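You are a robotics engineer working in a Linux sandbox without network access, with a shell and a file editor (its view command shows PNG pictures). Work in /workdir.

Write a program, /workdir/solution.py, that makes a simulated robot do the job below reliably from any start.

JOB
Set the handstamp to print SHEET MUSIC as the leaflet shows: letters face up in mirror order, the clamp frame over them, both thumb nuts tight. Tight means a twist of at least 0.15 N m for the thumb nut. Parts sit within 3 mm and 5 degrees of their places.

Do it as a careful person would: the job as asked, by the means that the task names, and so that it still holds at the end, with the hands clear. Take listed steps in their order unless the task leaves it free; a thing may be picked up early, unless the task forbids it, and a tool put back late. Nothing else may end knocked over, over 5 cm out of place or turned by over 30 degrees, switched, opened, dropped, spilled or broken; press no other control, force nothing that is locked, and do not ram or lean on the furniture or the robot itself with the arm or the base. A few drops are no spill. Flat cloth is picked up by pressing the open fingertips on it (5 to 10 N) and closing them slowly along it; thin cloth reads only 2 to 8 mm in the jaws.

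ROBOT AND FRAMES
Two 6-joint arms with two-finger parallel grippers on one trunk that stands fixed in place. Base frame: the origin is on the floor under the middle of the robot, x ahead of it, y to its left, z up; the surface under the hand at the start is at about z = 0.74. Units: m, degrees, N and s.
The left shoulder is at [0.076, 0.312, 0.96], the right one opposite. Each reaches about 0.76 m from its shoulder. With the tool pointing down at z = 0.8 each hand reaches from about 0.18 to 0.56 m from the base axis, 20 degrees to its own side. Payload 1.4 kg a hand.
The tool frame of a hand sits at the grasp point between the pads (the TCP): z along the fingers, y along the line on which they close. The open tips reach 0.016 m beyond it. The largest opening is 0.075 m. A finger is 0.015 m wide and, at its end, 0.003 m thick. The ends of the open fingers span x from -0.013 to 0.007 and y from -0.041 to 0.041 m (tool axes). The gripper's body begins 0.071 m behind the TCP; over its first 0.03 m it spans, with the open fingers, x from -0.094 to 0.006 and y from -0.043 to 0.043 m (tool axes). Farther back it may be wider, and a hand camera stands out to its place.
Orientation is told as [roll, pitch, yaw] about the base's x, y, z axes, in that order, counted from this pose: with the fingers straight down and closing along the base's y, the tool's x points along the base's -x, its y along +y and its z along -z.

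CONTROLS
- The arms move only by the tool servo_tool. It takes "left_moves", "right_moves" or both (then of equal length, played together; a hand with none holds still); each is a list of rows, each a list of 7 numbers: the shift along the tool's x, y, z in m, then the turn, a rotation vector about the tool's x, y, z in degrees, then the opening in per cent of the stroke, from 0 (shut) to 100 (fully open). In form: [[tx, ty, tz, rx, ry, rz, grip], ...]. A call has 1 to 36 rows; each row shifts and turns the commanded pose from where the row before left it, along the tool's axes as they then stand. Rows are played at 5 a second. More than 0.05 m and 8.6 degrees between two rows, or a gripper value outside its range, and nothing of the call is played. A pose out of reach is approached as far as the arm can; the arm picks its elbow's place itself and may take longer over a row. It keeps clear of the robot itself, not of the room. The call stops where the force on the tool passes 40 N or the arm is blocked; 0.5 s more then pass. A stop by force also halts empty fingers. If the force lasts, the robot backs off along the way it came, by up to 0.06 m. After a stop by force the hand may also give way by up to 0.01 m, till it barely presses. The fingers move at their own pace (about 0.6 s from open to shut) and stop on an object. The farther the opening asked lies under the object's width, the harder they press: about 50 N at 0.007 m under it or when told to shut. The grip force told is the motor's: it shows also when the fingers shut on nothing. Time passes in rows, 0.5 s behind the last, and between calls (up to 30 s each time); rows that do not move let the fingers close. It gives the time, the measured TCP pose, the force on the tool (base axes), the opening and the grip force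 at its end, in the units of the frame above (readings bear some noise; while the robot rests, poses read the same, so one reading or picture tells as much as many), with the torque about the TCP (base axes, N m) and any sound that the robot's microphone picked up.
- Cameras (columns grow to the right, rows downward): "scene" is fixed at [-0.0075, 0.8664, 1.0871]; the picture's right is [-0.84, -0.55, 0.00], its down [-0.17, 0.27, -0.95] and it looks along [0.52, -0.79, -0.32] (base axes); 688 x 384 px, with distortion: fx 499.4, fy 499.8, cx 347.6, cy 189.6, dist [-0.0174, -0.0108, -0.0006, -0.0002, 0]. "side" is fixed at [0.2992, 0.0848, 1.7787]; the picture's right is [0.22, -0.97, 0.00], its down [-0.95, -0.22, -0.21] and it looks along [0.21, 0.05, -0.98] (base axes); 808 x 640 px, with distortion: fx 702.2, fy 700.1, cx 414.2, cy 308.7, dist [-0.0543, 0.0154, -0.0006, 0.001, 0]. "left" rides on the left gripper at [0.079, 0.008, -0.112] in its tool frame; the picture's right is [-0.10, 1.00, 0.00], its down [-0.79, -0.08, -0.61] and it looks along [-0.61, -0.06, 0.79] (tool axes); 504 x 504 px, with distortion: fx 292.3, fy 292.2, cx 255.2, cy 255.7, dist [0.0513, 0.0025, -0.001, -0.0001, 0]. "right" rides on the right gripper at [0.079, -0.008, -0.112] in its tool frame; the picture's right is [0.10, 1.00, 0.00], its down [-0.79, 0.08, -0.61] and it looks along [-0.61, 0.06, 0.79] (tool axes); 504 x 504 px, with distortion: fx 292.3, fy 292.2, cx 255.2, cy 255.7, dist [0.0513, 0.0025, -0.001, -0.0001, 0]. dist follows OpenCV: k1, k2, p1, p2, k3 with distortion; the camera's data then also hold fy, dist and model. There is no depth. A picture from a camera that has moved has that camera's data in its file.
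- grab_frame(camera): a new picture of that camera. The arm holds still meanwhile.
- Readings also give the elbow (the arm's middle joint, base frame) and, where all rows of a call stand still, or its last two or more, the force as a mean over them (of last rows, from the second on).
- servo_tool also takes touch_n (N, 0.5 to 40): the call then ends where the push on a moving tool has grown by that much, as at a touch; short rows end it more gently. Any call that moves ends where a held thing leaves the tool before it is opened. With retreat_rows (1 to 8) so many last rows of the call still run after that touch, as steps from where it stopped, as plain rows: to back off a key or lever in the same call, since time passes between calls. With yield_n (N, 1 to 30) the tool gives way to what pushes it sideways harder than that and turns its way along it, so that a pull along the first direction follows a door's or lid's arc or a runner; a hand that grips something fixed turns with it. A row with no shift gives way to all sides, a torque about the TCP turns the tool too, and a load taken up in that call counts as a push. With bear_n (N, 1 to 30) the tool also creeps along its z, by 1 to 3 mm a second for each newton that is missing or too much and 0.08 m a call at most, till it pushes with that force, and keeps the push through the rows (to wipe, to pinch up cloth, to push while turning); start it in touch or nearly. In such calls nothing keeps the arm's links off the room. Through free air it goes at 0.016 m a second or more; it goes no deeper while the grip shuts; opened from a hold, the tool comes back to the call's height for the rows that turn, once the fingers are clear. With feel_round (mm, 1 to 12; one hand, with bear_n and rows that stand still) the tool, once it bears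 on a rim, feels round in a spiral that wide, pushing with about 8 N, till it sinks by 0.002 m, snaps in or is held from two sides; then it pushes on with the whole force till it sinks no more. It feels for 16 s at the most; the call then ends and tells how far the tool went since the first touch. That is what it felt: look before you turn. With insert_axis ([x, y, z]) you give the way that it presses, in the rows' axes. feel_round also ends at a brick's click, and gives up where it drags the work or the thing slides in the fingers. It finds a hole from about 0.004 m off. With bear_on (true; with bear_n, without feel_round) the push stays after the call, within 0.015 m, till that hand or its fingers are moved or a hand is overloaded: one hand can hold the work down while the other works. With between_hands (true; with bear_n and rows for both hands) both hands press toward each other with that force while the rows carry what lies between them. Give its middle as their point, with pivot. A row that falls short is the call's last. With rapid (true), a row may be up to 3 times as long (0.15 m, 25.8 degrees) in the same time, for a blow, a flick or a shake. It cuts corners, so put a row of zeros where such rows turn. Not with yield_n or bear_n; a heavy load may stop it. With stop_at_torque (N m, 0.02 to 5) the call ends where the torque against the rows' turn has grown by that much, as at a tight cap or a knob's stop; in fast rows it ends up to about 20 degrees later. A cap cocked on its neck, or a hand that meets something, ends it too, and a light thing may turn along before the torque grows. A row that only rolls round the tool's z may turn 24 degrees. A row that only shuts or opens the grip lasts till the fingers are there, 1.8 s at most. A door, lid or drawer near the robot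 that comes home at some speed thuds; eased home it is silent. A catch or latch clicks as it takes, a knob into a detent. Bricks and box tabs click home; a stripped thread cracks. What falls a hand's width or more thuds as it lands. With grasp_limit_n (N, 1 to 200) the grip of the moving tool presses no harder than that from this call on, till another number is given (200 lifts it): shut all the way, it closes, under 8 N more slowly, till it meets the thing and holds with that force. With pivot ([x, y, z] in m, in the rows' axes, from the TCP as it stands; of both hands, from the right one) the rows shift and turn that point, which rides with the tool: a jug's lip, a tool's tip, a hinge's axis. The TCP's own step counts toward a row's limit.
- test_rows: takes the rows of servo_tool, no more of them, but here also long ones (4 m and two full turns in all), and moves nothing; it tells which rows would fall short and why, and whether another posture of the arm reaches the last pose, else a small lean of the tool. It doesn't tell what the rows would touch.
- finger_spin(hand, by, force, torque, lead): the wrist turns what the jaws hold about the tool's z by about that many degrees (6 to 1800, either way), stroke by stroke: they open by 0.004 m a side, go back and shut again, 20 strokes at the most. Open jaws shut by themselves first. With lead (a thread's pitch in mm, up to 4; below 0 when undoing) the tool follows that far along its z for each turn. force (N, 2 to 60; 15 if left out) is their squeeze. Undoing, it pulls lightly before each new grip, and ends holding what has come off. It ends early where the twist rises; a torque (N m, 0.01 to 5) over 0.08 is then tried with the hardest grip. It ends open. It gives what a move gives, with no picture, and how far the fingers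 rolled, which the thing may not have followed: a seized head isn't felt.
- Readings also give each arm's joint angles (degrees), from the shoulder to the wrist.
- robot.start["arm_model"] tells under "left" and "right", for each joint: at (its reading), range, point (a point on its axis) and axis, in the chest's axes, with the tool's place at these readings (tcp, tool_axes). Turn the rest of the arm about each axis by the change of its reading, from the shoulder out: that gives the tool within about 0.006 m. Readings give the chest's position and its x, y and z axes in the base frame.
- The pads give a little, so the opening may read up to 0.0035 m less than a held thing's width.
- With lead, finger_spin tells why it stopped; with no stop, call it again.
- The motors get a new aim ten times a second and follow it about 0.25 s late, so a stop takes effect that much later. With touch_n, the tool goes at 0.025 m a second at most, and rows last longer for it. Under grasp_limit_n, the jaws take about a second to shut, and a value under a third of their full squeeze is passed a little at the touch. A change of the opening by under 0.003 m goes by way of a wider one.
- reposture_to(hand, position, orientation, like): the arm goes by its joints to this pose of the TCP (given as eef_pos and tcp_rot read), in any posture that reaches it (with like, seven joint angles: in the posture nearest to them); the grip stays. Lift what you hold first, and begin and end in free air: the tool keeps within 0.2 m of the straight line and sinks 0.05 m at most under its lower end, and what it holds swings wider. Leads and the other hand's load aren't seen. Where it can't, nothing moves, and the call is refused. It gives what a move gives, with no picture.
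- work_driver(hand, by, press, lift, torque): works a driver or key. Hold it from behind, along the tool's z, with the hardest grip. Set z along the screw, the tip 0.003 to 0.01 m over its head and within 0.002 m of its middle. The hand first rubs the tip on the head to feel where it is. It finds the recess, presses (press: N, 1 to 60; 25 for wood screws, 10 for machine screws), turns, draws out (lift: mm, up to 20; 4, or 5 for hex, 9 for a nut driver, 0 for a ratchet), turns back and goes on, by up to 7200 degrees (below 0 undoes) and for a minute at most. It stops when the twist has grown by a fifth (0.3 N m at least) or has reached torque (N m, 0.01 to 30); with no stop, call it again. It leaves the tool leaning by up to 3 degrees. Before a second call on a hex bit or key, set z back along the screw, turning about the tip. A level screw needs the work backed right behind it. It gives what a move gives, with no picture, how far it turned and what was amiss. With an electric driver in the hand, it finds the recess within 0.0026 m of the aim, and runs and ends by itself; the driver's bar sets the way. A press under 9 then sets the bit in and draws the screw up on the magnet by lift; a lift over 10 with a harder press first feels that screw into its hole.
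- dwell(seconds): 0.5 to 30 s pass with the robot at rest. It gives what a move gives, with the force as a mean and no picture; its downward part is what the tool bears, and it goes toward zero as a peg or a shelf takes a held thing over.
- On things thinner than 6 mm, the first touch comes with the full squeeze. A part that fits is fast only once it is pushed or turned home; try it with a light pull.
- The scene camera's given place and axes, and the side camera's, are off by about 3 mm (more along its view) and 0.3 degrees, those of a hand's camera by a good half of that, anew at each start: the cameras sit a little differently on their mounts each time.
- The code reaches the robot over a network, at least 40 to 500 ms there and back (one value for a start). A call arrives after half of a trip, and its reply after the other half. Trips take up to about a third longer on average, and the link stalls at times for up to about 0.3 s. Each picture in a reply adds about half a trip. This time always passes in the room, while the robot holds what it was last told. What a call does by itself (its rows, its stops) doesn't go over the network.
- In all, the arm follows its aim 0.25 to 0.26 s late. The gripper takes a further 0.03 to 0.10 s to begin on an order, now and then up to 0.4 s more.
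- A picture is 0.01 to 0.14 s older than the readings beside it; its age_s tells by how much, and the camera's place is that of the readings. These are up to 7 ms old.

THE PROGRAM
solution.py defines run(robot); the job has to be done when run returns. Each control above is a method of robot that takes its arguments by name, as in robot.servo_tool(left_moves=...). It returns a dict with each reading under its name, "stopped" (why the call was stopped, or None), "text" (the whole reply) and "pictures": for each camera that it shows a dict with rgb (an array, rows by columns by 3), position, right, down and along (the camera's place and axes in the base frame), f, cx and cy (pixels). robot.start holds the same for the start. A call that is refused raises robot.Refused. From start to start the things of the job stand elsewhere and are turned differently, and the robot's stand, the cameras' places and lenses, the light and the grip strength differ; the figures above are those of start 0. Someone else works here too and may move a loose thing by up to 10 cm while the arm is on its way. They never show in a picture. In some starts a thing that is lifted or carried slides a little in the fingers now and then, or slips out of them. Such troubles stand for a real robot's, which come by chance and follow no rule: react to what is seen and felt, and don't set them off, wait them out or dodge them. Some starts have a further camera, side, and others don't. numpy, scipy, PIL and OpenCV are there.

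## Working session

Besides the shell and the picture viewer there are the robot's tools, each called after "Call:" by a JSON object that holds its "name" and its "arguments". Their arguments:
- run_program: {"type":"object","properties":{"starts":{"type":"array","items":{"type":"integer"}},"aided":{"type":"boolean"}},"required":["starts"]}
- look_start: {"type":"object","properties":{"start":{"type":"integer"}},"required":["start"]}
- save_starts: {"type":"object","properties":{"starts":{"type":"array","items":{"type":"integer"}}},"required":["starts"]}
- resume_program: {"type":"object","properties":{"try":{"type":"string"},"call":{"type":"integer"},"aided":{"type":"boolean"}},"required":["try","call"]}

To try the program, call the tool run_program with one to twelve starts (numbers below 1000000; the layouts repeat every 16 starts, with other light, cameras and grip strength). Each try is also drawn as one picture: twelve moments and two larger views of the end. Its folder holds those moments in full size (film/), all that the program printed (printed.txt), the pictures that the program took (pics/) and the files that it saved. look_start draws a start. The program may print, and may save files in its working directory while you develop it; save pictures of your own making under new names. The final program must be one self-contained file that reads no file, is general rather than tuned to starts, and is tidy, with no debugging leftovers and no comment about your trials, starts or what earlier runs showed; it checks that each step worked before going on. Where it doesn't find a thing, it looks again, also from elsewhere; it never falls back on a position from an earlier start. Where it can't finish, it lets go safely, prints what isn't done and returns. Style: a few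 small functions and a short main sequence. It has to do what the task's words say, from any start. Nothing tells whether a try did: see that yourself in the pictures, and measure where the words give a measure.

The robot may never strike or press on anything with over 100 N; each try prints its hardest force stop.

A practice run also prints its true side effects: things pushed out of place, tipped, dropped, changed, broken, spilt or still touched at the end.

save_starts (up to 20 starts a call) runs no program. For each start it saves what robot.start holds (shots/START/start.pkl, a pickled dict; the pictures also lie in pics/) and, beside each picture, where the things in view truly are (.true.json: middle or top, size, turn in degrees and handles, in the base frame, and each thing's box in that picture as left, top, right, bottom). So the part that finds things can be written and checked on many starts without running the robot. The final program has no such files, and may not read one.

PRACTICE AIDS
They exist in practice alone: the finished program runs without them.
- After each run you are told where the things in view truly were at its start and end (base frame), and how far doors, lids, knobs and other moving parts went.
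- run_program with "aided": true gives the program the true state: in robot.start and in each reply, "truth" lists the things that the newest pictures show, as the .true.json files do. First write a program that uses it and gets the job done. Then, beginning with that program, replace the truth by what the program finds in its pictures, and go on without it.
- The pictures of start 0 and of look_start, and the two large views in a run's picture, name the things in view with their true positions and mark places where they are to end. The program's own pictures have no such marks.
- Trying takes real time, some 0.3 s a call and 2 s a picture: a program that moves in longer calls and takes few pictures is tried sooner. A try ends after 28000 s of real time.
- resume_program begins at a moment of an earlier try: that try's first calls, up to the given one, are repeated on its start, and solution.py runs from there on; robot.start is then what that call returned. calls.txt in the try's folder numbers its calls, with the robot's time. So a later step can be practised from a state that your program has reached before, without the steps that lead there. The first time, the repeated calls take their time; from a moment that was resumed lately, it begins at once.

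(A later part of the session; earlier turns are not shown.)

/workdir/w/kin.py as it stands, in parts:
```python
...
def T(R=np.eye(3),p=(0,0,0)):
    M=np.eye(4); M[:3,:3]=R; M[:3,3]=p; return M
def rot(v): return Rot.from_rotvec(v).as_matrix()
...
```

View /workdir/w/a.png

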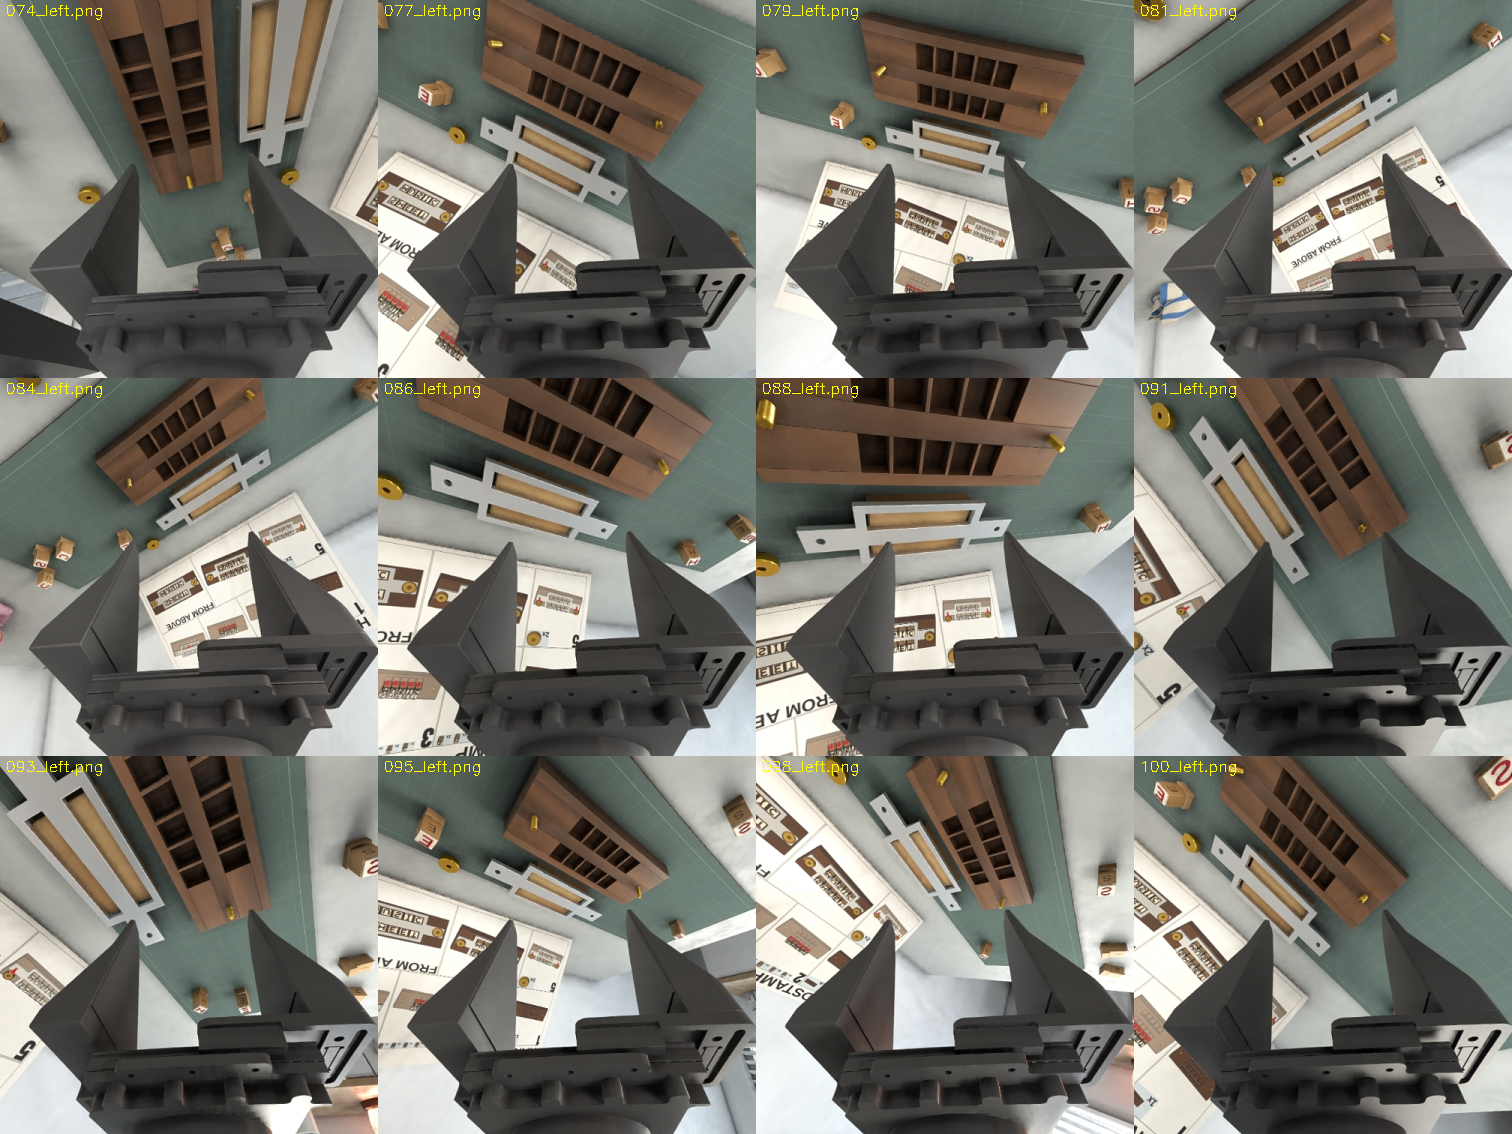

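```bash
cd /workdir; cat > w/vis0.py <<'E'
import sys,pickle,cv2; sys.path.insert(0,'/workdir/w')
from kin import *
np.set_printoptions(precision=2,suppress=True,linewidth=170)
def campose(p):
    R=np.array([p['right'],p['down'],p['along']]).T
    return T(Rot.from_matrix(R).as_matrix(),p['position'])
def proj(p,C,X):
    x=(X-C[:3,3])@C[:3,:3]; u=x[...,:2]/x[...,2:]
    k1,k2,p1,p2,k3=p['dist']; r2=(u**2).sum(-1); a,b=u[...,0],u[...,1]
    s=1+r2*(k1+r2*(k2+r2*k3))
    return np.stack([(a*s+2*p1*a*b+p2*(r2+2*a*a))*p['f']+p['cx'],(b*s+p1*(r2+2*b*b)+2*p2*a*b)*p['fy']+p['cy']],-1)
def rect(x0,x1,y0,y1,z):
    c=[(x0,y0,z),(x1,y0,z),(x1,y1,z),(x0,y1,z)]; return [(c[i],c[(i+1)%4]) for i in range(4)]
def draw(im,p,C,E,sc=1,col=(0,255,255)):
    for a,b in E:
        X=np.linspace(a,b,12)
        if ((X-C[:3,3])@C[:3,2]).min()<0.02: continue
        u=(proj(p,C,X)+.5)*sc-.5
        if np.abs(u).max()>1e4: continue
        cv2.polylines(im,[np.round(u*16).astype(np.int32)],False,col,1,cv2.LINE_AA,4)
def pics(f):
    return [(e[1],e[2],e[3]['pictures'][e[1]]) for e in pickle.load(open(f,'rb')) if e[0]=='pic']
E
cat > w/t2.py <<'E'
from vis0 import *
P=pics('runs/005_start0/log.pkl')
M=T(rot([0,0,-np.pi/2]),[0.485,0.15,0.747])
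E=rect(-.11,.11,-.042,.042,0.02)+rect(-.11,.11,-.042,.042,0)+rect(-.06,.06,.102-.038,.102+.038,.02)+rect(-.106,.106,.102-.012,.102+.012,.02)+rect(-.36,.36,-.09,.15,0)
E=[(M[:3,:3]@a+M[:3,3],M[:3,:3]@b+M[:3,3]) for a,b in E]
ims=[]
for i in(2,5,22,30):
    h,r,p=P[i]; im=cv2.resize(p['rgb'][:300],None,fx=1.6,fy=1.6,interpolation=cv2.INTER_CUBIC)[:,:,::-1].copy(); draw(im,p,campose(p),E,1.6); ims.append(im)
cv2.imwrite('w/a.png',np.vstack([np.hstack(ims[:2]),np.hstack(ims[2:])]))
E
python3 w/t2.py
```

```text
(no output)
```

View /workdir/w/a.png

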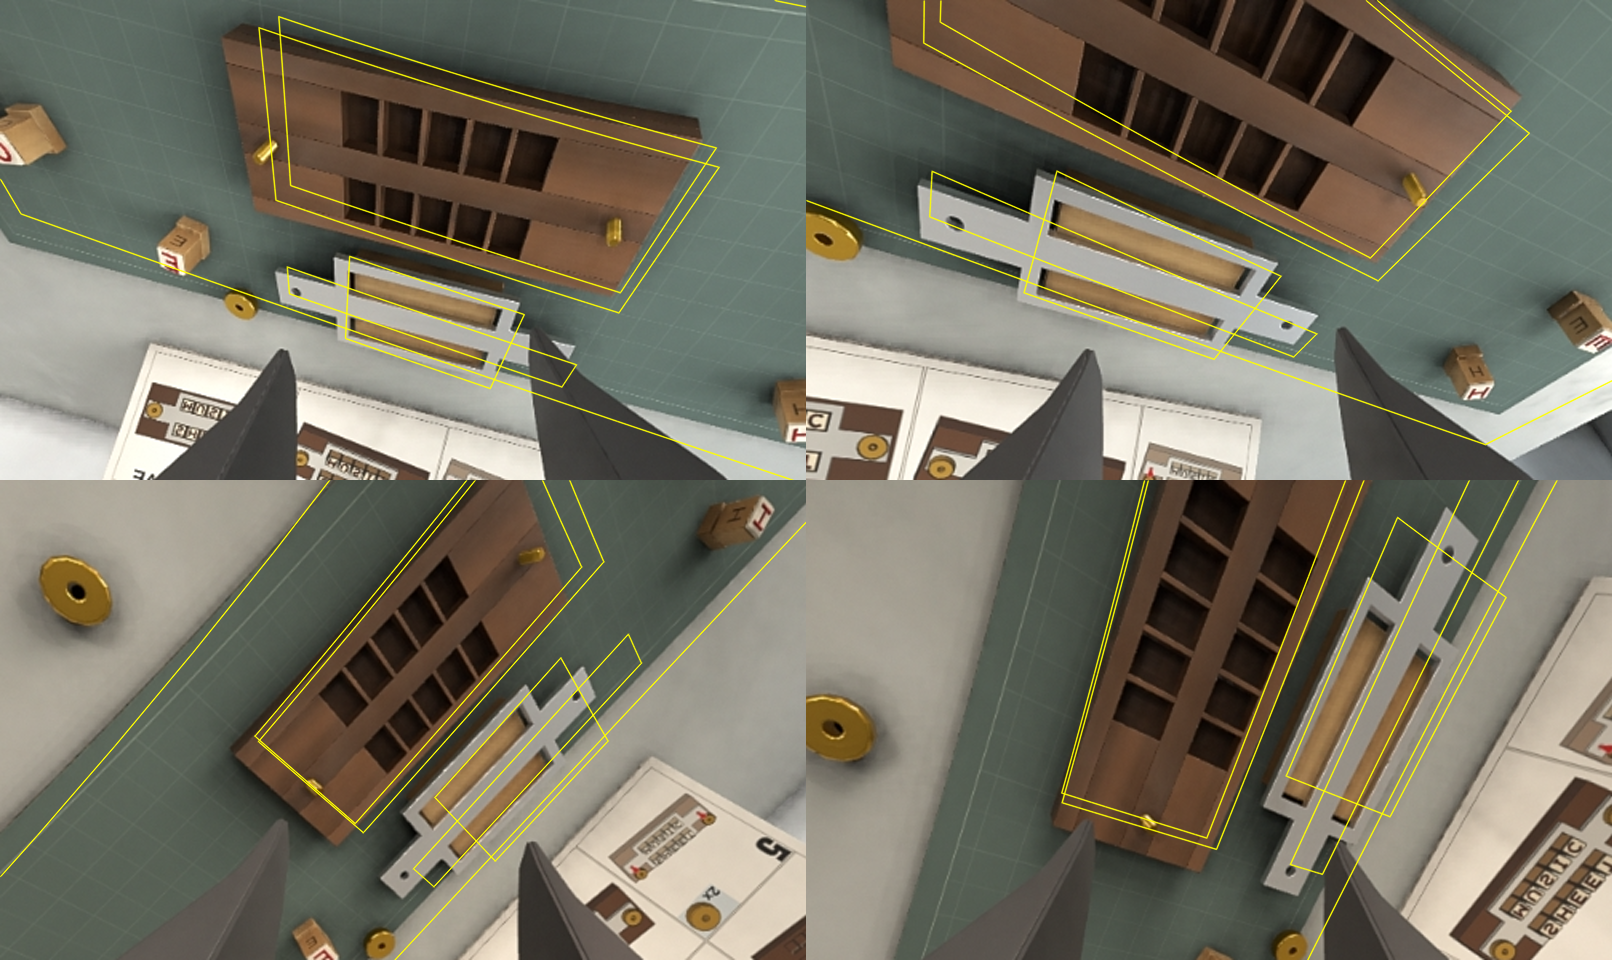

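```bash
cd /workdir; cat > w/t3.py <<'E'
from vis0 import *
from scipy.optimize import least_squares
P=pics('runs/005_start0/log.pkl')
M=T(rot([0,0,-np.pi/2]),[0.485,0.15,0.747])
h,r,p=P[2]
C0=np.linalg.inv(M)@campose(p)
H=0.02
X=np.array([[.11,-.042,H],[-.11,-.042,H],[-.11,.042,H],[.11,.042,H]])
u=(np.array([(222,38),(702,138),(612,297),(253,208)])+.5)/1.6-.5
f=lambda v:C0@T(rot(v[:3]),v[3:])
s=least_squares(lambda v:np.r_[(proj(p,f(v),X)-u).ravel(),v[:3]*2,v[3:]*20],np.zeros(6)); print(s.fun,np.degrees(s.x[:3]),s.x[3:]*1000)
C=f(s.x)
gx,gy=np.meshgrid(np.arange(-120,120,1/6),np.arange(150,-50,-1/6))
U=proj(p,C,np.stack([gx/1000,gy/1000,gx*0+H],-1)).astype(np.float32)
im=cv2.remap(p['rgb'],U[...,0],U[...,1],cv2.INTER_CUBIC)[:,:,::-1].copy()
for x in range(-120,120,10): cv2.line(im,((x+120)*6,0),((x+120)*6,1200),(0,255,255) if x%50==0 else (120,120,0),1); cv2.putText(im,str(x),((x+120)*6,12),0,.4,(0,0,255))
for y in range(-50,150,10): cv2.line(im,(0,(150-y)*6),(1440,(150-y)*6),(0,255,255) if y%50==0 else (120,120,0),1); cv2.putText(im,str(y),(0,(150-y)*6),0,.4,(0,0,255))
cv2.imwrite('w/a.png',im)
E
python3 w/t3.py
```

```text
[-0.55 -1.12 -0.23  0.19 -0.26 -0.15  1.39  1.42  0.01 -0.03  0.15  0.13  0.    0.1 ] [ 0.25 -0.87  4.24] [6.59 0.13 5.25]
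```

View /workdir/w/a.png

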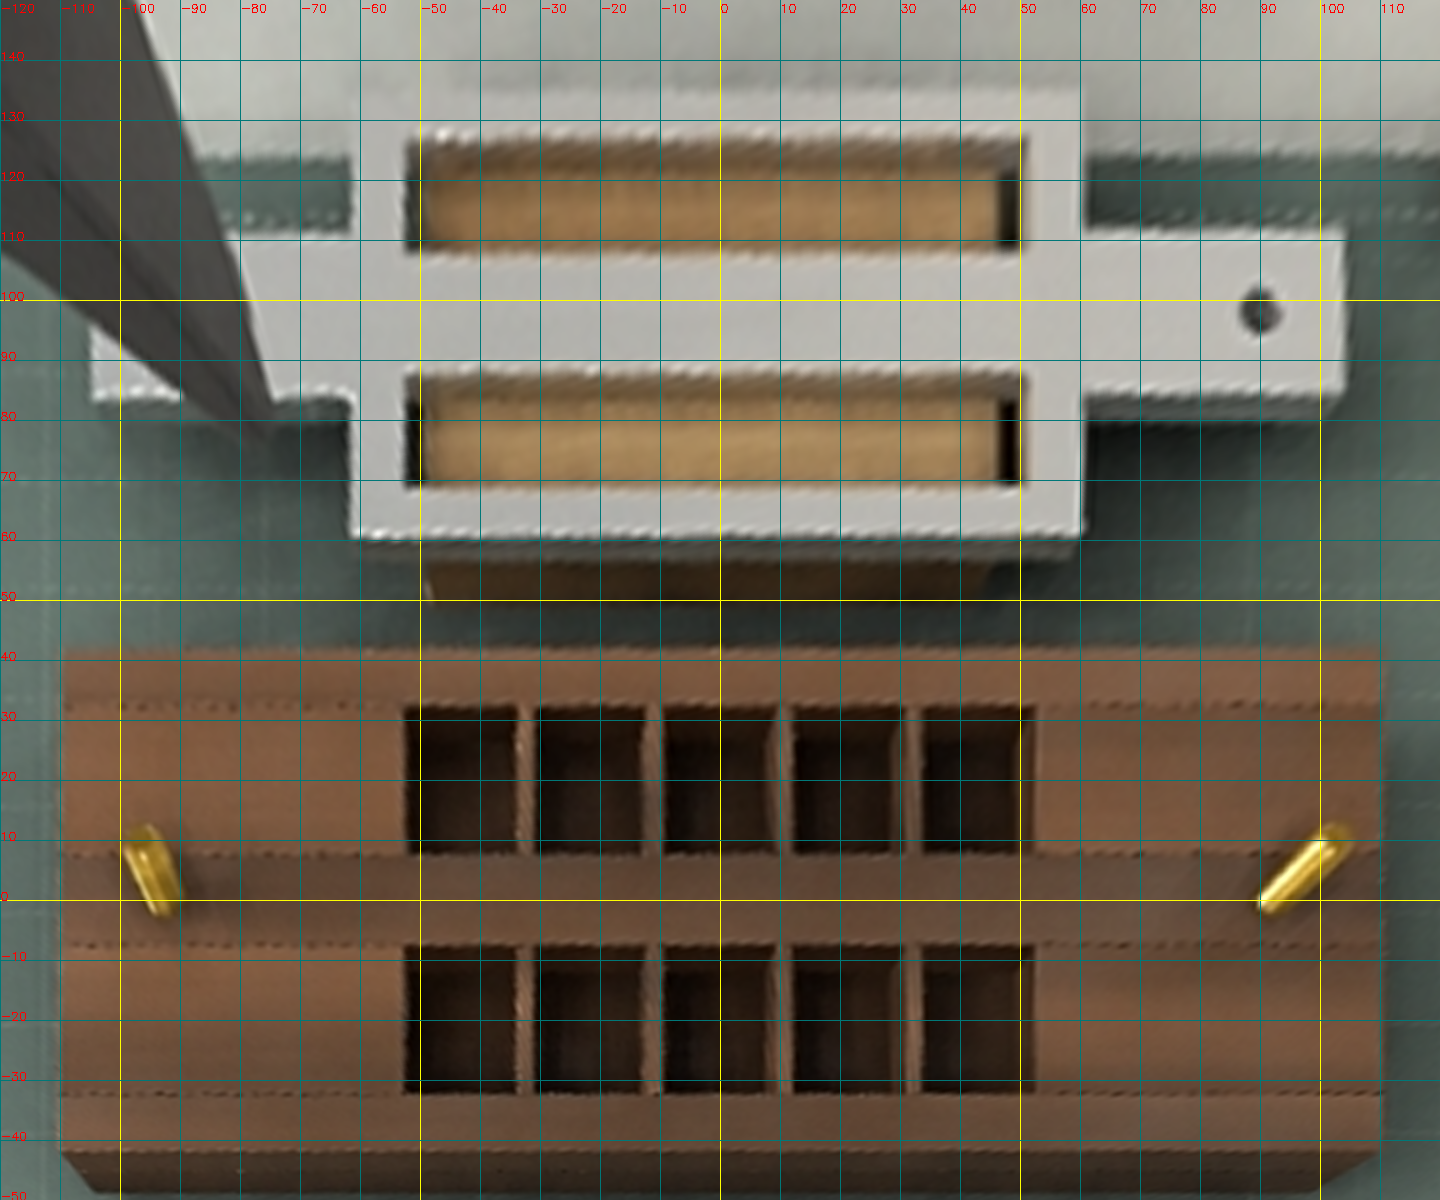

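```bash
cd /workdir; cat > w/edge0.py <<'E'
from vis0 import *
from scipy.optimize import least_squares
def box_edges(lo,hi):
    (a,b,c),(d,e,f)=lo,hi
    return rect(a,d,b,e,c)+rect(a,d,b,e,f)+[((x,y,c),(x,y,f)) for x in(a,d) for y in(b,e)]
def poly(pts,z): return [((*pts[i],z),(*pts[(i+1)%len(pts)],z)) for i in range(len(pts))]
def hidden(X,eye,boxes,eps=3e-4):
    d=eye-X; d=np.where(np.abs(d)<1e-9,1e-9,d); out=np.zeros(len(X),bool)
    for lo,hi in boxes:
        t0=(np.array(lo)+eps-X)/d; t1=(np.array(hi)-eps-X)/d
        tn=np.minimum(t0,t1).max(1); tf=np.maximum(t0,t1).min(1)
        out|=(tn<tf)&(tf>0)&(tn<1)
    return out
def gripmask(h='left'):
    m=np.zeros((504,504),np.uint8)
    cv2.fillPoly(m,[np.array([(0,330),(160,205),(195,205),(200,345),(318,340),(318,195),(355,195),(504,290),(504,504),(0,504)])],1)
    return m
GM=gripmask()
def search(img,u,n,R):
    s=np.arange(-R-1,R+1.01,0.5); t=n[:,::-1]*[1,-1]
    prof=0
    for k in(-1,0,1):
        U=(u[:,None]+s[None,:,None]*n[:,None]+k*t[:,None]).astype(np.float32)
        prof=prof+cv2.remap(img,U[...,0],U[...,1],cv2.INTER_LINEAR,borderMode=cv2.BORDER_REPLICATE)/3
    g=np.linalg.norm(prof[:,2:]-prof[:,:-2],axis=2); s=s[1:-1]
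    pk=(g[:,1:-1]>=g[:,:-2])&(g[:,1:-1]>g[:,2:])
    sc=np.where(pk,np.minimum(g[:,1:-1],25)*np.exp(-.5*(s[1:-1]/R)**2*2),0)
    i=sc.argmax(1)+1; a=np.arange(len(u)); l,c,r=g[a,i-1],g[a,i],g[a,i+1]
    off=s[i]+0.25*(l-r)/np.minimum(l-2*c+r,-1e-6)
    return off,np.where(sc.max(1)>0,c,0)
def prep(p): return cv2.GaussianBlur(p['rgb'].astype(np.float32),(0,0),0.6)
E
cat > w/t4.py <<'E'
from edge0 import *
P=pics('runs/005_start0/log.pkl')
M=T(rot([0,0,-np.pi/2]),[0.485,0.15,0.747])
names='H pitch pw pl row fx fe wx w0 w1 fy fz bz'.split()
d0=np.array([24,21.5,19,25,20,62,14,53,10,30,102,20,0.])
def model(d):
    H,pitch,pw,pl,row,fx,fe,wx,w0,w1,fy,fz,bz=d/1000
    E=box_edges((-.11,-.042,0),(.11,.042,H))
    for i in range(-2,3):
        for y in(-row,row): E+=rect(i*pitch-pw/2,i*pitch+pw/2,y-pl/2,y+pl/2,H)
    o=[(-fx,-.038),(fx,-.038),(fx,-fe),(.106,-fe),(.106,fe),(fx,fe),(fx,.038),(-fx,.038),(-fx,fe),(-.106,fe),(-.106,-fe),(-fx,-fe)]
    E+=poly([(a,b+fy) for a,b in o],fz)+rect(-wx,wx,fy+w0,fy+w1,fz)+rect(-wx,wx,fy-w1,fy-w0,fz)
    E+=rect(-.36,.36,-.09,.15,bz)[1:]
    B=[((-.11,-.042,0),(.11,.042,H)),((-fx,fy-.038,.014),(fx,fy+.038,fz)),((-.106,fy-fe,.014),(.106,fy+fe,fz))]
    return np.array(E),B
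E0,B=model(d0)
cnt=np.maximum((np.linalg.norm(E0[:,1]-E0[:,0],axis=1)/0.004).astype(int),2); cnt=np.minimum(cnt,60)
idx=np.repeat(np.arange(len(E0)),cnt); fr=np.concatenate([(np.arange(c)+1)/(c+1) for c in cnt])
def pts(E): return E[idx,0]+(E[idx,1]-E[idx,0])*fr[:,None]
def meas(p,img,C,E,R):
    X=pts(E); D=E[idx,1]-E[idx,0]; D/=np.linalg.norm(D,axis=1)[:,None]
    u=proj(p,C,X); xc=(X-C[:3,3])@C[:3,:3]
    ok=(xc[:,2]>0.03)&(np.abs(xc[:,:2]/xc[:,2:]).max(1)<1.1)&(u.min(1)>3)&(u.max(1)<500)&~hidden(X,C[:3,3],B)
    ok[ok]=GM[u[ok,1].astype(int),u[ok,0].astype(int)]==0
    k=np.nonzero(ok)[0]; t=proj(p,C,X[k]+D[k]*1e-4)-u[k]; t/=np.linalg.norm(t,axis=1)[:,None]; n=t[:,::-1]*[1,-1]
    off,g=search(img,u[k],n,R); gd=g>4
    return k[gd],(u[k]+n*off[:,None])[gd],n[gd],np.minimum(g[gd]/15,1)
def fit(p,img,C,E,Rs):
    for R in Rs:
        k,q,n,w=meas(p,img,C,E,R); X=pts(E)[k]
        f=lambda v:C@T(rot(v[:3]),v[3:])
        s=least_squares(lambda v:np.r_[((proj(p,f(v),X)-q)*n).sum(1)*w,v[:3]*10,v[3:]*50],np.zeros(6),loss='cauchy',f_scale=R/5,max_nfev=8); C=f(s.x)
    return C,np.mean(np.abs(s.fun[:-6]/w)<0.8),len(k)
def brown(p):
    f=p['rgb'].astype(np.float32)+1; return ((f[...,0]/f[...,1]>1.2)&(f[...,2]/f[...,1]>0.6)&(f[...,0]<170)).astype(np.float32)
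Cs=[]; imgs=[prep(p) for h,r,p in P]; last={}
for (h,r,p),img in zip(P,imgs):
    C0=np.linalg.inv(M)@campose(p); best=(0,0,0)
    cands=[C0@last[h]] if h in last else []
    cands+=[C0@T(rot(np.radians([a,b,c]))) for c in (4,-4,0) for a in(0,-2.5,2.5) for b in(0,-2.5,2.5)]
    for Ci in cands:
        res=fit(p,img,Ci,E0,[12,8,6,4,3,2])
        if res[1]>best[1]: best=res
        if best[1]>0.7: break
    Cs.append(best[0]); D=np.linalg.inv(C0)@best[0]
    if best[1]>0.6: last[h]=D
    print(h,round(best[1],2),best[2],np.degrees(Rot.from_matrix(D[:3,:3]).as_rotvec()),D[:3,3]*1000,flush=True)
pickle.dump(Cs,open('w/Cs0.pkl','wb'))
d=d0.copy()
for it in range(4):
    E,B=model(d); Ms=[meas(p,img,C,E,2.5) for (h,r,p),img,C in zip(P,imgs,Cs)]
    def res(v):
        X=pts(model(d+v[:len(d)])[0]); o=[]
        for i,((h,r,p),C,(k,q,n,w)) in enumerate(zip(P,Cs,Ms)):
            z=v[len(d)+6*i:][:6]; o.append(((proj(p,C@T(rot(z[:3]/300),z[3:]/1000),X[k])-q)*n).sum(1)*w)
        return np.concatenate(o)
    import scipy.sparse as sp
    S=sp.hstack([np.ones((sum(len(m[0]) for m in Ms),len(d))),sp.block_diag([np.ones((len(m[0]),6)) for m in Ms])])
    s=least_squares(res,np.zeros(len(d)+6*len(P)),jac_sparsity=S,loss='cauchy',f_scale=0.5,max_nfev=15,diff_step=None)
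    d=d+s.x[:len(d)]; Cs=[C@T(rot(z[:3]/300),z[3:]/1000) for C,z in zip(Cs,s.x[len(d):].reshape(-1,6))]
    print(dict(zip(names,d.round(2).tolist())),np.median(np.abs(s.fun)),flush=True)
pickle.dump(Cs,open('w/Cs.pkl','wb'))
ims=[]
for i in(2,5,22,30):
    h,r,p=P[i]; im=cv2.resize(p['rgb'][:300],None,fx=1.6,fy=1.6,interpolation=cv2.INTER_CUBIC)[:,:,::-1].copy(); draw(im,p,Cs[i],E,1.6); ims.append(im)
cv2.imwrite('w/a.png',np.vstack([np.hstack(ims[:2]),np.hstack(ims[2:])]))
E
export OMP_NUM_THREADS=1; time python3 w/t4.py
```

```text
left 0.99 509 [ 2.02 -2.42  3.28] [9.37 6.14 0.7 ]
left 0.94 628 [-0.29 -0.79  4.69] [ 1.59 -1.03  2.96]
left 0.89 678 [-0.21 -0.74  4.44] [4.37 0.81 1.91]
left 0.92 677 [-0.06 -0.92  4.84] [3.97 3.72 0.82]
left 0.94 670 [ 0.27 -1.09  4.94] [2.35 4.75 0.7 ]
left 0.99 570 [-1.09 -1.36  4.59] [ 3.6  -0.86  0.22]
left 0.99 468 [-0.95 -1.13  4.52] [3.98 1.03 1.09]
left 0.99 582 [-1.01 -1.14  4.31] [ 4.48 -4.35  3.65]
left 0.99 487 [-1.74 -1.83  3.81] [ 5.55 -2.53  0.82]
left 0.94 740 [-1.91 -1.87  4.18] [ 4.81 -2.74  0.38]
left 0.97 677 [-1.93 -2.63  3.95] [ 7.75 -3.89 -1.05]
left 1.0 630 [-0.56 -0.88  4.33] [ 3.67 -2.33  2.22]
left 0.91 690 [-0.93 -1.3   4.4 ] [ 4.86 -1.49  0.83]
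left 0.94 643 [-0.7  -0.9   4.76] [4.66 2.26 2.03]
left 0.91 661 [ 0.64 -1.32  4.74] [3.94 4.48 0.96]
left 0.94 618 [ 0.12 -1.04  4.8 ] [4.56 3.33 1.4 ]
left 0.9 695 [-0.46 -1.15  4.7 ] [ 4.29 -0.71  1.35]
left 1.0 615 [-1.   -1.06  4.46] [ 4.02 -0.41  2.  ]
left 0.97 509 [-0.09 -0.88  4.7 ] [ 2.54 -0.28  2.27]
left 0.94 595 [ 0.5  -0.97  4.58] [2.2  2.19 2.86]
left 0.92 691 [ 1.8  -2.68  3.08] [9.5  5.68 0.8 ]
left 0.96 561 [-1.19 -1.53  4.65] [ 3.51 -0.88 -0.51]
right 0.95 528 [ 0.1   5.67 -0.93] [-25.89   8.94  -9.42]
right 0.9 489 [0.62 4.22 0.45] [-22.29   9.6   -5.21]
right 0.83 544 [1.46 3.35 0.46] [-19.23   8.99  -6.84]
right 0.9 459 [-2.78  4.63 -1.18] [-21.93  -3.39 -13.63]
right 0.77 600 [-0.53  6.12  0.65] [-30.54  10.04 -11.72]
right 0.72 516 [ 2.1   0.95 -4.64] [ 1.71 22.85  0.31]
right 0.8 446 [1.16 3.88 0.38] [-32.57  23.03  -1.25]
right 0.96 734 [-3.54  3.63 -1.78] [ 2.22 -6.54 -2.46]
right 0.96 456 [ 1.63  5.11 -0.82] [-21.41  15.96  -6.16]
right 0.96 772 [-3.54  3.92 -2.08] [-1.04 -7.58 -2.88]
right 0.75 287 [ 4.04  0.85 -1.63] [  8.85  46.8  -21.69]
right 0.91 667 [-2.5   4.59 -0.81] [-3.35 -8.42 -6.33]
right 0.92 613 [ 0.53  5.   -0.18] [ -9.14  -3.47 -10.35]
right 1.0 586 [ 1.47  5.23 -0.97] [-13.2   -4.38 -12.67]
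right 0.95 767 [-3.71  3.54 -2.36] [-0.06 -5.71 -1.49]
right 1.0 578 [ 0.35  5.9  -1.36] [-15.08  -6.97  -9.63]
right 0.72 379 [0.55 4.43 0.76] [ -3.46  -2.95 -14.14]
right 0.94 686 [-1.35  4.25  0.38] [-0.98 -5.6  -8.98]
right 1.0 585 [ 0.72  5.82 -1.25] [-16.22  -5.26  -9.95]
right 0.88 685 [0.55 4.13 0.74] [ -3.43  -5.15 -12.66]
right 0.7 551 [ 1.75 -0.19 -3.86] [ 9.12 19.51  0.02]
right 0.89 752 [-2.3   4.94 -1.06] [-1.46 -8.99 -6.71]
{'H': 23.96, 'pitch': 21.53, 'pw': 18.76, 'pl': 24.82, 'row': 20.04, 'fx': 62.13, 'fe': 14.15, 'wx': 52.97, 'w0': 10.4, 'w1': 29.71, 'fy': 101.93, 'fz': 19.96, 'bz': -0.04} 0.11506951003791976
{'H': 23.93, 'pitch': 21.54, 'pw': 18.76, 'pl': 24.81, 'row': 20.04, 'fx': 62.15, 'fe': 14.16, 'wx': 52.95, 'w0': 10.39, 'w1': 29.71, 'fy': 101.92, 'fz': 19.94, 'bz': -0.07} 0.10921839536227673
{'H': 23.89, 'pitch': 21.54, 'pw': 18.76, 'pl': 24.82, 'row': 20.04, 'fx': 62.16, 'fe': 14.16, 'wx': 52.95, 'w0': 10.4, 'w1': 29.71, 'fy': 101.92, 'fz': 19.92, 'bz': -0.1} 0.11000538066277409
{'H': 23.87, 'pitch': 21.54, 'pw': 18.76, 'pl': 24.82, 'row': 20.04, 'fx': 62.16, 'fe': 14.16, 'wx': 52.96, 'w0': 10.4, 'w1': 29.71, 'fy': 101.92, 'fz': 19.89, 'bz': -0.12} 0.11086220778241254
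real	0m18.698s
user	0m18.027s
sys	0m0.589s
```

```bash
cd /workdir; cat > w/t5.py <<'E'
from edge0 import *
P=pics('runs/005_start0/log.pkl'); st=pickle.load(open('runs/005_start0/log.pkl','rb'))[0][1]
M=T(rot([0,0,-np.pi/2]),[0.485,0.15,0.747]); Cs=pickle.load(open('w/Cs.pkl','rb'))
bad={26,27,28,32,38,42}
def log6(D): return np.r_[np.degrees(Rot.from_matrix(D[:3,:3]).as_rotvec()),D[:3,3]*1000]
def exp6(v): return T(rot(np.radians(v[:3])),v[3:]/1000)
for hand in('left','right'):
    k=Kin(st,hand); D=[]
    mounts=[np.linalg.inv(T(rpy(r[h+'_tcp_rot']),r[h+'_eef_pos']))@campose(p) for h,r,p in P if h==hand]
    mt=T(Rot.from_matrix([m[:3,:3] for m in mounts]).mean().as_matrix(),np.mean([m[:3,3] for m in mounts],0)); print(mt.round(4).tolist())
    for i,((h,r,p),C) in enumerate(zip(P,Cs)):
        if h!=hand or i in bad: continue
        q0=np.array(r[h+'_joint angles'])[J]
        q,e=k.ik(campose(p)@np.linalg.inv(mt),q0)
        Tt=M@C@np.linalg.inv(mt); qt,e=k.ik(Tt,q)
        Mq,Pq,Aq=k.fk(q,True)
        com=(Mq@[-.044,0,-.1,1])[:3]
        ms=[(0.5*(Pq[1]+Pq[2]),1.0,1),(0.5*(Pq[2]+Pq[3]),1.0,2),(Pq[3],0.4,2),(Pq[4],0.4,3),(com,0.8,5)]
        tau=np.array([sum(np.cross(c-Pq[j],[0,0,-9.81*m])@Aq[j] for c,m,l in ms if l>=j) for j in range(6)])
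        D.append((q,Tt,tau))
        print(i,q.round(0),'dq',qt-q,'tcp err',(Tt-Mq)[:3,3]*1000,np.degrees(Rot.from_matrix(Tt[:3,:3]@Mq[:3,:3].T).as_rotvec()))
    for name,mask in[('off',[1]*6+[0]*18),('off+mount',[1]*12+[0]*12),('off+mount+grav',[1]*18+[0]*6),('all',[1]*24)]:
        mask=np.array(mask)
        def res(v):
            v=v*mask; o=[]
            for q,Tt,tau in D:
                E=exp6(v[18:24])@k.fk(q+v[:6]+v[12:18]*tau)@exp6(v[6:12])
                o.append(log6(np.linalg.inv(Tt)@E)*[3,3,3,1,1,1])
            return np.r_[np.concatenate(o),v*0.1]
        s=least_squares(res,np.zeros(24))
        print(name,np.sqrt((s.fun[:-24].reshape(-1,6)**2).mean(0))/[3,3,3,1,1,1],s.x[mask>0])
E
python3 w/t5.py
```

```text
[[-0.0965, -0.7871, -0.6092, 0.0799], [0.9953, -0.0754, -0.0602, 0.0076], [0.0014, -0.6121, 0.7907, -0.1124], [0.0, 0.0, 0.0, 1.0]]
0 [ 23.  37.  82.  51.  82. -67.] dq [ 0.88  0.68 -1.17  0.85  2.13 -3.26] tcp err [ 3.75 -1.35  1.11] [ 2.48 -1.08 -3.66]
1 [ 3. 54. 46. 78. 70. 34.] dq [ 0.99  2.48 -4.78  2.73  2.17 -3.39] tcp err [ 1.4  -0.24 -2.71] [ 2.23 -0.82 -4.13]
2 [10. 25. 87. 49. 78. 29.] dq [ 0.73  0.87 -1.68  1.29  2.29 -3.38] tcp err [ 1.82  3.05 -1.17] [ 3.14 -0.76 -3.15]
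3 [ 35.  28.  75.  64. 112.  16.] dq [ 0.96  1.44 -2.24  1.52  2.42 -3.24] tcp err [3.07 0.28 3.18] [ 3.59 -0.13 -3.37]
4 [ 30.  29.  65.  71. 104.   9.] dq [ 1.29  1.67 -2.76  1.78  2.47 -3.19] tcp err [ 2.47 -1.54  2.82] [ 3.5  -0.33 -3.64]
5 [ 19.  47.  58.  65. 103.  52.] dq [ 0.8   1.67 -3.18  2.17  2.14 -3.53] tcp err [0.72 1.1  1.16] [ 3.06  0.57 -3.8 ]
6 [ 24.  59.  47.  68. 113.  42.] dq [ 0.64  2.24 -4.29  2.64  2.14 -3.44] tcp err [2.27 1.71 2.39] [ 3.07  0.85 -3.53]
7 [-7. 46. 69. 66. 63. 55.] dq [ 0.82  0.97 -1.58  0.9   1.91 -3.49] tcp err [-1.15 -0.37 -4.57] [ 1.97 -1.04 -3.99]
8 [10. 45. 66. 67. 93. 86.] dq [ 0.49  1.15 -2.33  1.75  1.89 -3.6 ] tcp err [-0.7   2.06  0.27] [ 2.08  0.47 -4.05]
9 [ 36.  35.  68.  70. 114.  82.] dq [ 0.72  1.65 -2.77  2.08  2.19 -3.39] tcp err [0.46 1.17 1.28] [ 3.43  0.45 -3.55]
10 [ 33.  15.  95.  52. 113. 101.] dq [ 0.93  0.88 -1.52  1.54  2.18 -3.55] tcp err [-1.98  0.28  0.37] [ 3.85  0.27 -3.36]
11 [-6. 32. 88. 52. 64. 42.] dq [ 0.87  0.69 -1.4   1.05  2.06 -3.33] tcp err [-0.31  0.62 -3.1 ] [ 2.57 -0.82 -3.56]
12 [ 9.  9. 99. 51. 85. 51.] dq [ 0.89  0.66 -1.23  1.    2.15 -3.46] tcp err [-0.22  2.18 -0.73] [ 3.19 -0.29 -3.42]
13 [ 37.  48.  60.  66. 120.  31.] dq [ 0.61  1.81 -3.01  1.83  2.34 -3.47] tcp err [4.02 1.28 3.02] [ 3.52  0.33 -3.37]
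14 [ 26.  22.  90.  47. 101.  -4.] dq [ 1.19  0.92 -1.39  1.    2.36 -3.36] tcp err [ 2.32 -0.51  2.12] [ 3.56 -0.41 -3.44]
15 [ 29.  33.  79.  50. 106.  14.] dq [ 0.83  1.28 -2.12  1.47  2.34 -3.49] tcp err [3.17 1.21 2.27] [ 3.64 -0.16 -3.31]
16 [ 12.   9. 102.  44.  82.  38.] dq [ 1.03  0.76 -1.34  1.08  2.36 -3.54] tcp err [ 0.81  1.9  -1.14] [ 3.55 -0.69 -3.24]
17 [20. 50. 53. 73. 95. 48.] dq [ 0.61  1.85 -3.38  2.07  2.13 -3.51] tcp err [ 1.91  2.72 -0.14] [ 2.55  0.06 -3.94]
18 [11. 44. 73. 48. 81. 27.] dq [ 0.97  1.18 -2.2   1.54  2.35 -3.4 ] tcp err [ 1.58  0.65 -1.81] [ 3.1  -0.58 -3.6 ]
19 [ 7. 54. 50. 70. 76.  9.] dq [ 1.02  1.89 -3.65  2.11  2.13 -3.31] tcp err [ 2.58 -0.24 -1.51] [ 2.39 -0.73 -3.99]
20 [ 18.   9. 110.  39.  82. -77.] dq [ 1.13  0.39 -0.59  0.49  2.16 -3.08] tcp err [ 2.78 -1.61  1.7 ] [ 2.93 -1.05 -3.2 ]
21 [ 21.  46.  70.  56. 108.  54.] dq [ 0.9   1.35 -2.59  1.94  2.12 -3.54] tcp err [0.55 0.26 1.77] [ 3.08  0.79 -3.91]
off [0.24 0.13 0.17 1.47 1.44 0.65] [ 0.84  0.88 -1.56  1.06  2.13 -3.46]
off+mount [0.17 0.11 0.17 1.08 0.94 0.59] [ 0.77  0.46 -0.83  0.68  1.94 -1.85 -0.31  0.06  1.72 -1.7   0.18  0.13]
off+mount+grav [0.13 0.16 0.15 0.91 0.82 0.62] [ 0.78  0.86 -0.82  0.4   1.9  -1.96 -0.34  0.03  1.6  -1.58  0.47 -0.51  0.   -0.02 -0.03  0.66 -0.75  0.02]
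all [0.05 0.06 0.13 0.57 0.69 0.46] [-4.51  0.95  0.93  0.11  1.66 -2.13 -0.2  -0.12  1.52 -1.86  0.8  -0.03  0.    0.04 -0.13  0.76  1.64  0.16 -0.08 -1.54 -5.08  2.32  1.4  -1.17]
[[0.0988, -0.7866, -0.6095, 0.0789], [0.9951, 0.0786, 0.06, -0.0082], [0.0007, -0.6125, 0.7905, -0.1116], [0.0, 0.0, 0.0, 1.0]]
22 [31. 48. 52. 62. 74. 81.] dq [-1.21 -7.95 13.26 -8.83 -1.64 -4.28] tcp err [ -9.   -13.99   7.47] [ 2.57 -4.02  3.19]
23 [ 45.  53.  50.  55. 102.  86.] dq [ -0.77  -8.25  14.75 -10.12  -1.64  -3.62] tcp err [ -8.35 -12.26   5.16] [ 2.07 -2.05  3.15]
24 [ 54.  51.  46.  63. 113. 100.] dq [ 0.02 -8.17 14.44 -9.49 -1.32 -2.88] tcp err [-11.3   -8.18   3.96] [ 1.9  -1.02  2.98]
25 [36. 60. 45. 45. 83. 36.] dq [ -1.06  -9.47  17.89 -12.15  -1.85  -4.13] tcp err [ -7.73 -15.51   5.  ] [ 2.03 -3.86  3.38]
29 [38. 48. 48. 58. 84. 14.] dq [ 1.04 -5.24  9.27 -7.89 -0.83 -2.26] tcp err [-6.95  7.68  4.48] [ 2.37 -3.4   3.41]
30 [ 34.  48.  66.  48.  81. 107.] dq [-1.08 -6.33 10.66 -7.96 -1.44 -4.16] tcp err [ -8.34 -11.95   8.2 ] [ 2.28 -3.67  3.27]
31 [32. 44. 53. 58. 75. 16.] dq [ 0.73 -5.23  8.94 -7.8  -0.91 -2.33] tcp err [-5.53  5.2   4.52] [ 2.37 -4.08  3.15]
33 [37. 61. 41. 54. 85. 42.] dq [ 0.87 -6.23 11.98 -9.68 -0.73 -2.31] tcp err [-7.39  6.16  3.95] [ 2.24 -3.5   3.26]
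34 [38. 52. 57. 48. 87. 90.] dq [ 0.86 -3.72  6.7  -6.78 -0.65 -2.17] tcp err [-7.11  7.59  6.51] [ 2.22 -3.27  3.1 ]
35 [ 35.  45.  70.  43.  78. 104.] dq [ 1.18 -3.25  5.38 -6.12 -0.54 -2.09] tcp err [-9.32  9.44  8.36] [ 2.32 -3.79  3.27]
36 [34. 36. 67. 51. 73. 10.] dq [ 0.74 -4.11  6.42 -6.46 -0.79 -2.17] tcp err [-4.42  5.37  5.64] [ 2.47 -4.12  2.94]
37 [32. 67. 40. 55. 67. 86.] dq [  0.84  -6.69  12.88 -10.55  -0.76  -2.24] tcp err [-10.01   5.58   6.46] [ 2.79 -4.44  3.03]
39 [ 47.  52.  36.  66. 102.  57.] dq [ 1.17 -5.47 10.19 -8.2  -0.72 -2.  ] tcp err [-8.78  9.14  4.01] [ 2.1  -2.26  3.24]
40 [27. 62. 43. 61. 67. 91.] dq [ 0.77 -6.46 11.84 -9.77 -0.86 -2.16] tcp err [-9.08  6.    7.36] [ 2.68 -4.5   2.92]
41 [ 51.  54.  38.  70. 107.  83.] dq [ 1.32 -4.28  8.06 -7.03 -1.01 -1.68] tcp err [-10.41  11.79   2.84] [ 2.46 -1.36  3.17]
43 [37. 45. 53. 57. 81. 45.] dq [ 1.24 -4.59  7.88 -7.33 -0.6  -2.13] tcp err [-8.38  8.52  5.14] [ 2.36 -3.7   3.38]
off [0.33 0.31 0.14 6.36 7.34 3.66] [ 0.37 -5.27  9.26 -7.46 -1.14 -2.82]
off+mount [0.49 0.33 0.25 6.19 7.12 3.62] [ 0.45 -4.17  7.99 -6.7  -1.45 -1.77 -0.51 -0.71 -1.03 -1.62 -0.96 -3.89]
off+mount+grav [0.48 0.29 0.23 6.19 6.64 3.87] [ 0.42 -9.18 -0.76 -6.58 -1.64 -1.78 -0.36 -0.8  -1.04 -2.23 -0.99 -0.51 -0.    0.36  1.62 -0.3   0.96  0.06]
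all [0.25 0.23 0.16 5.38 6.06 3.64] [ -5.21   5.38 -22.09  -4.62  -2.98  -1.58   0.43  -0.57  -1.43  -4.52  -0.23  19.8   -0.    -0.06   3.52   1.59   4.37   0.11   1.19  -3.31   4.83   0.78  -0.6   21.44]
```

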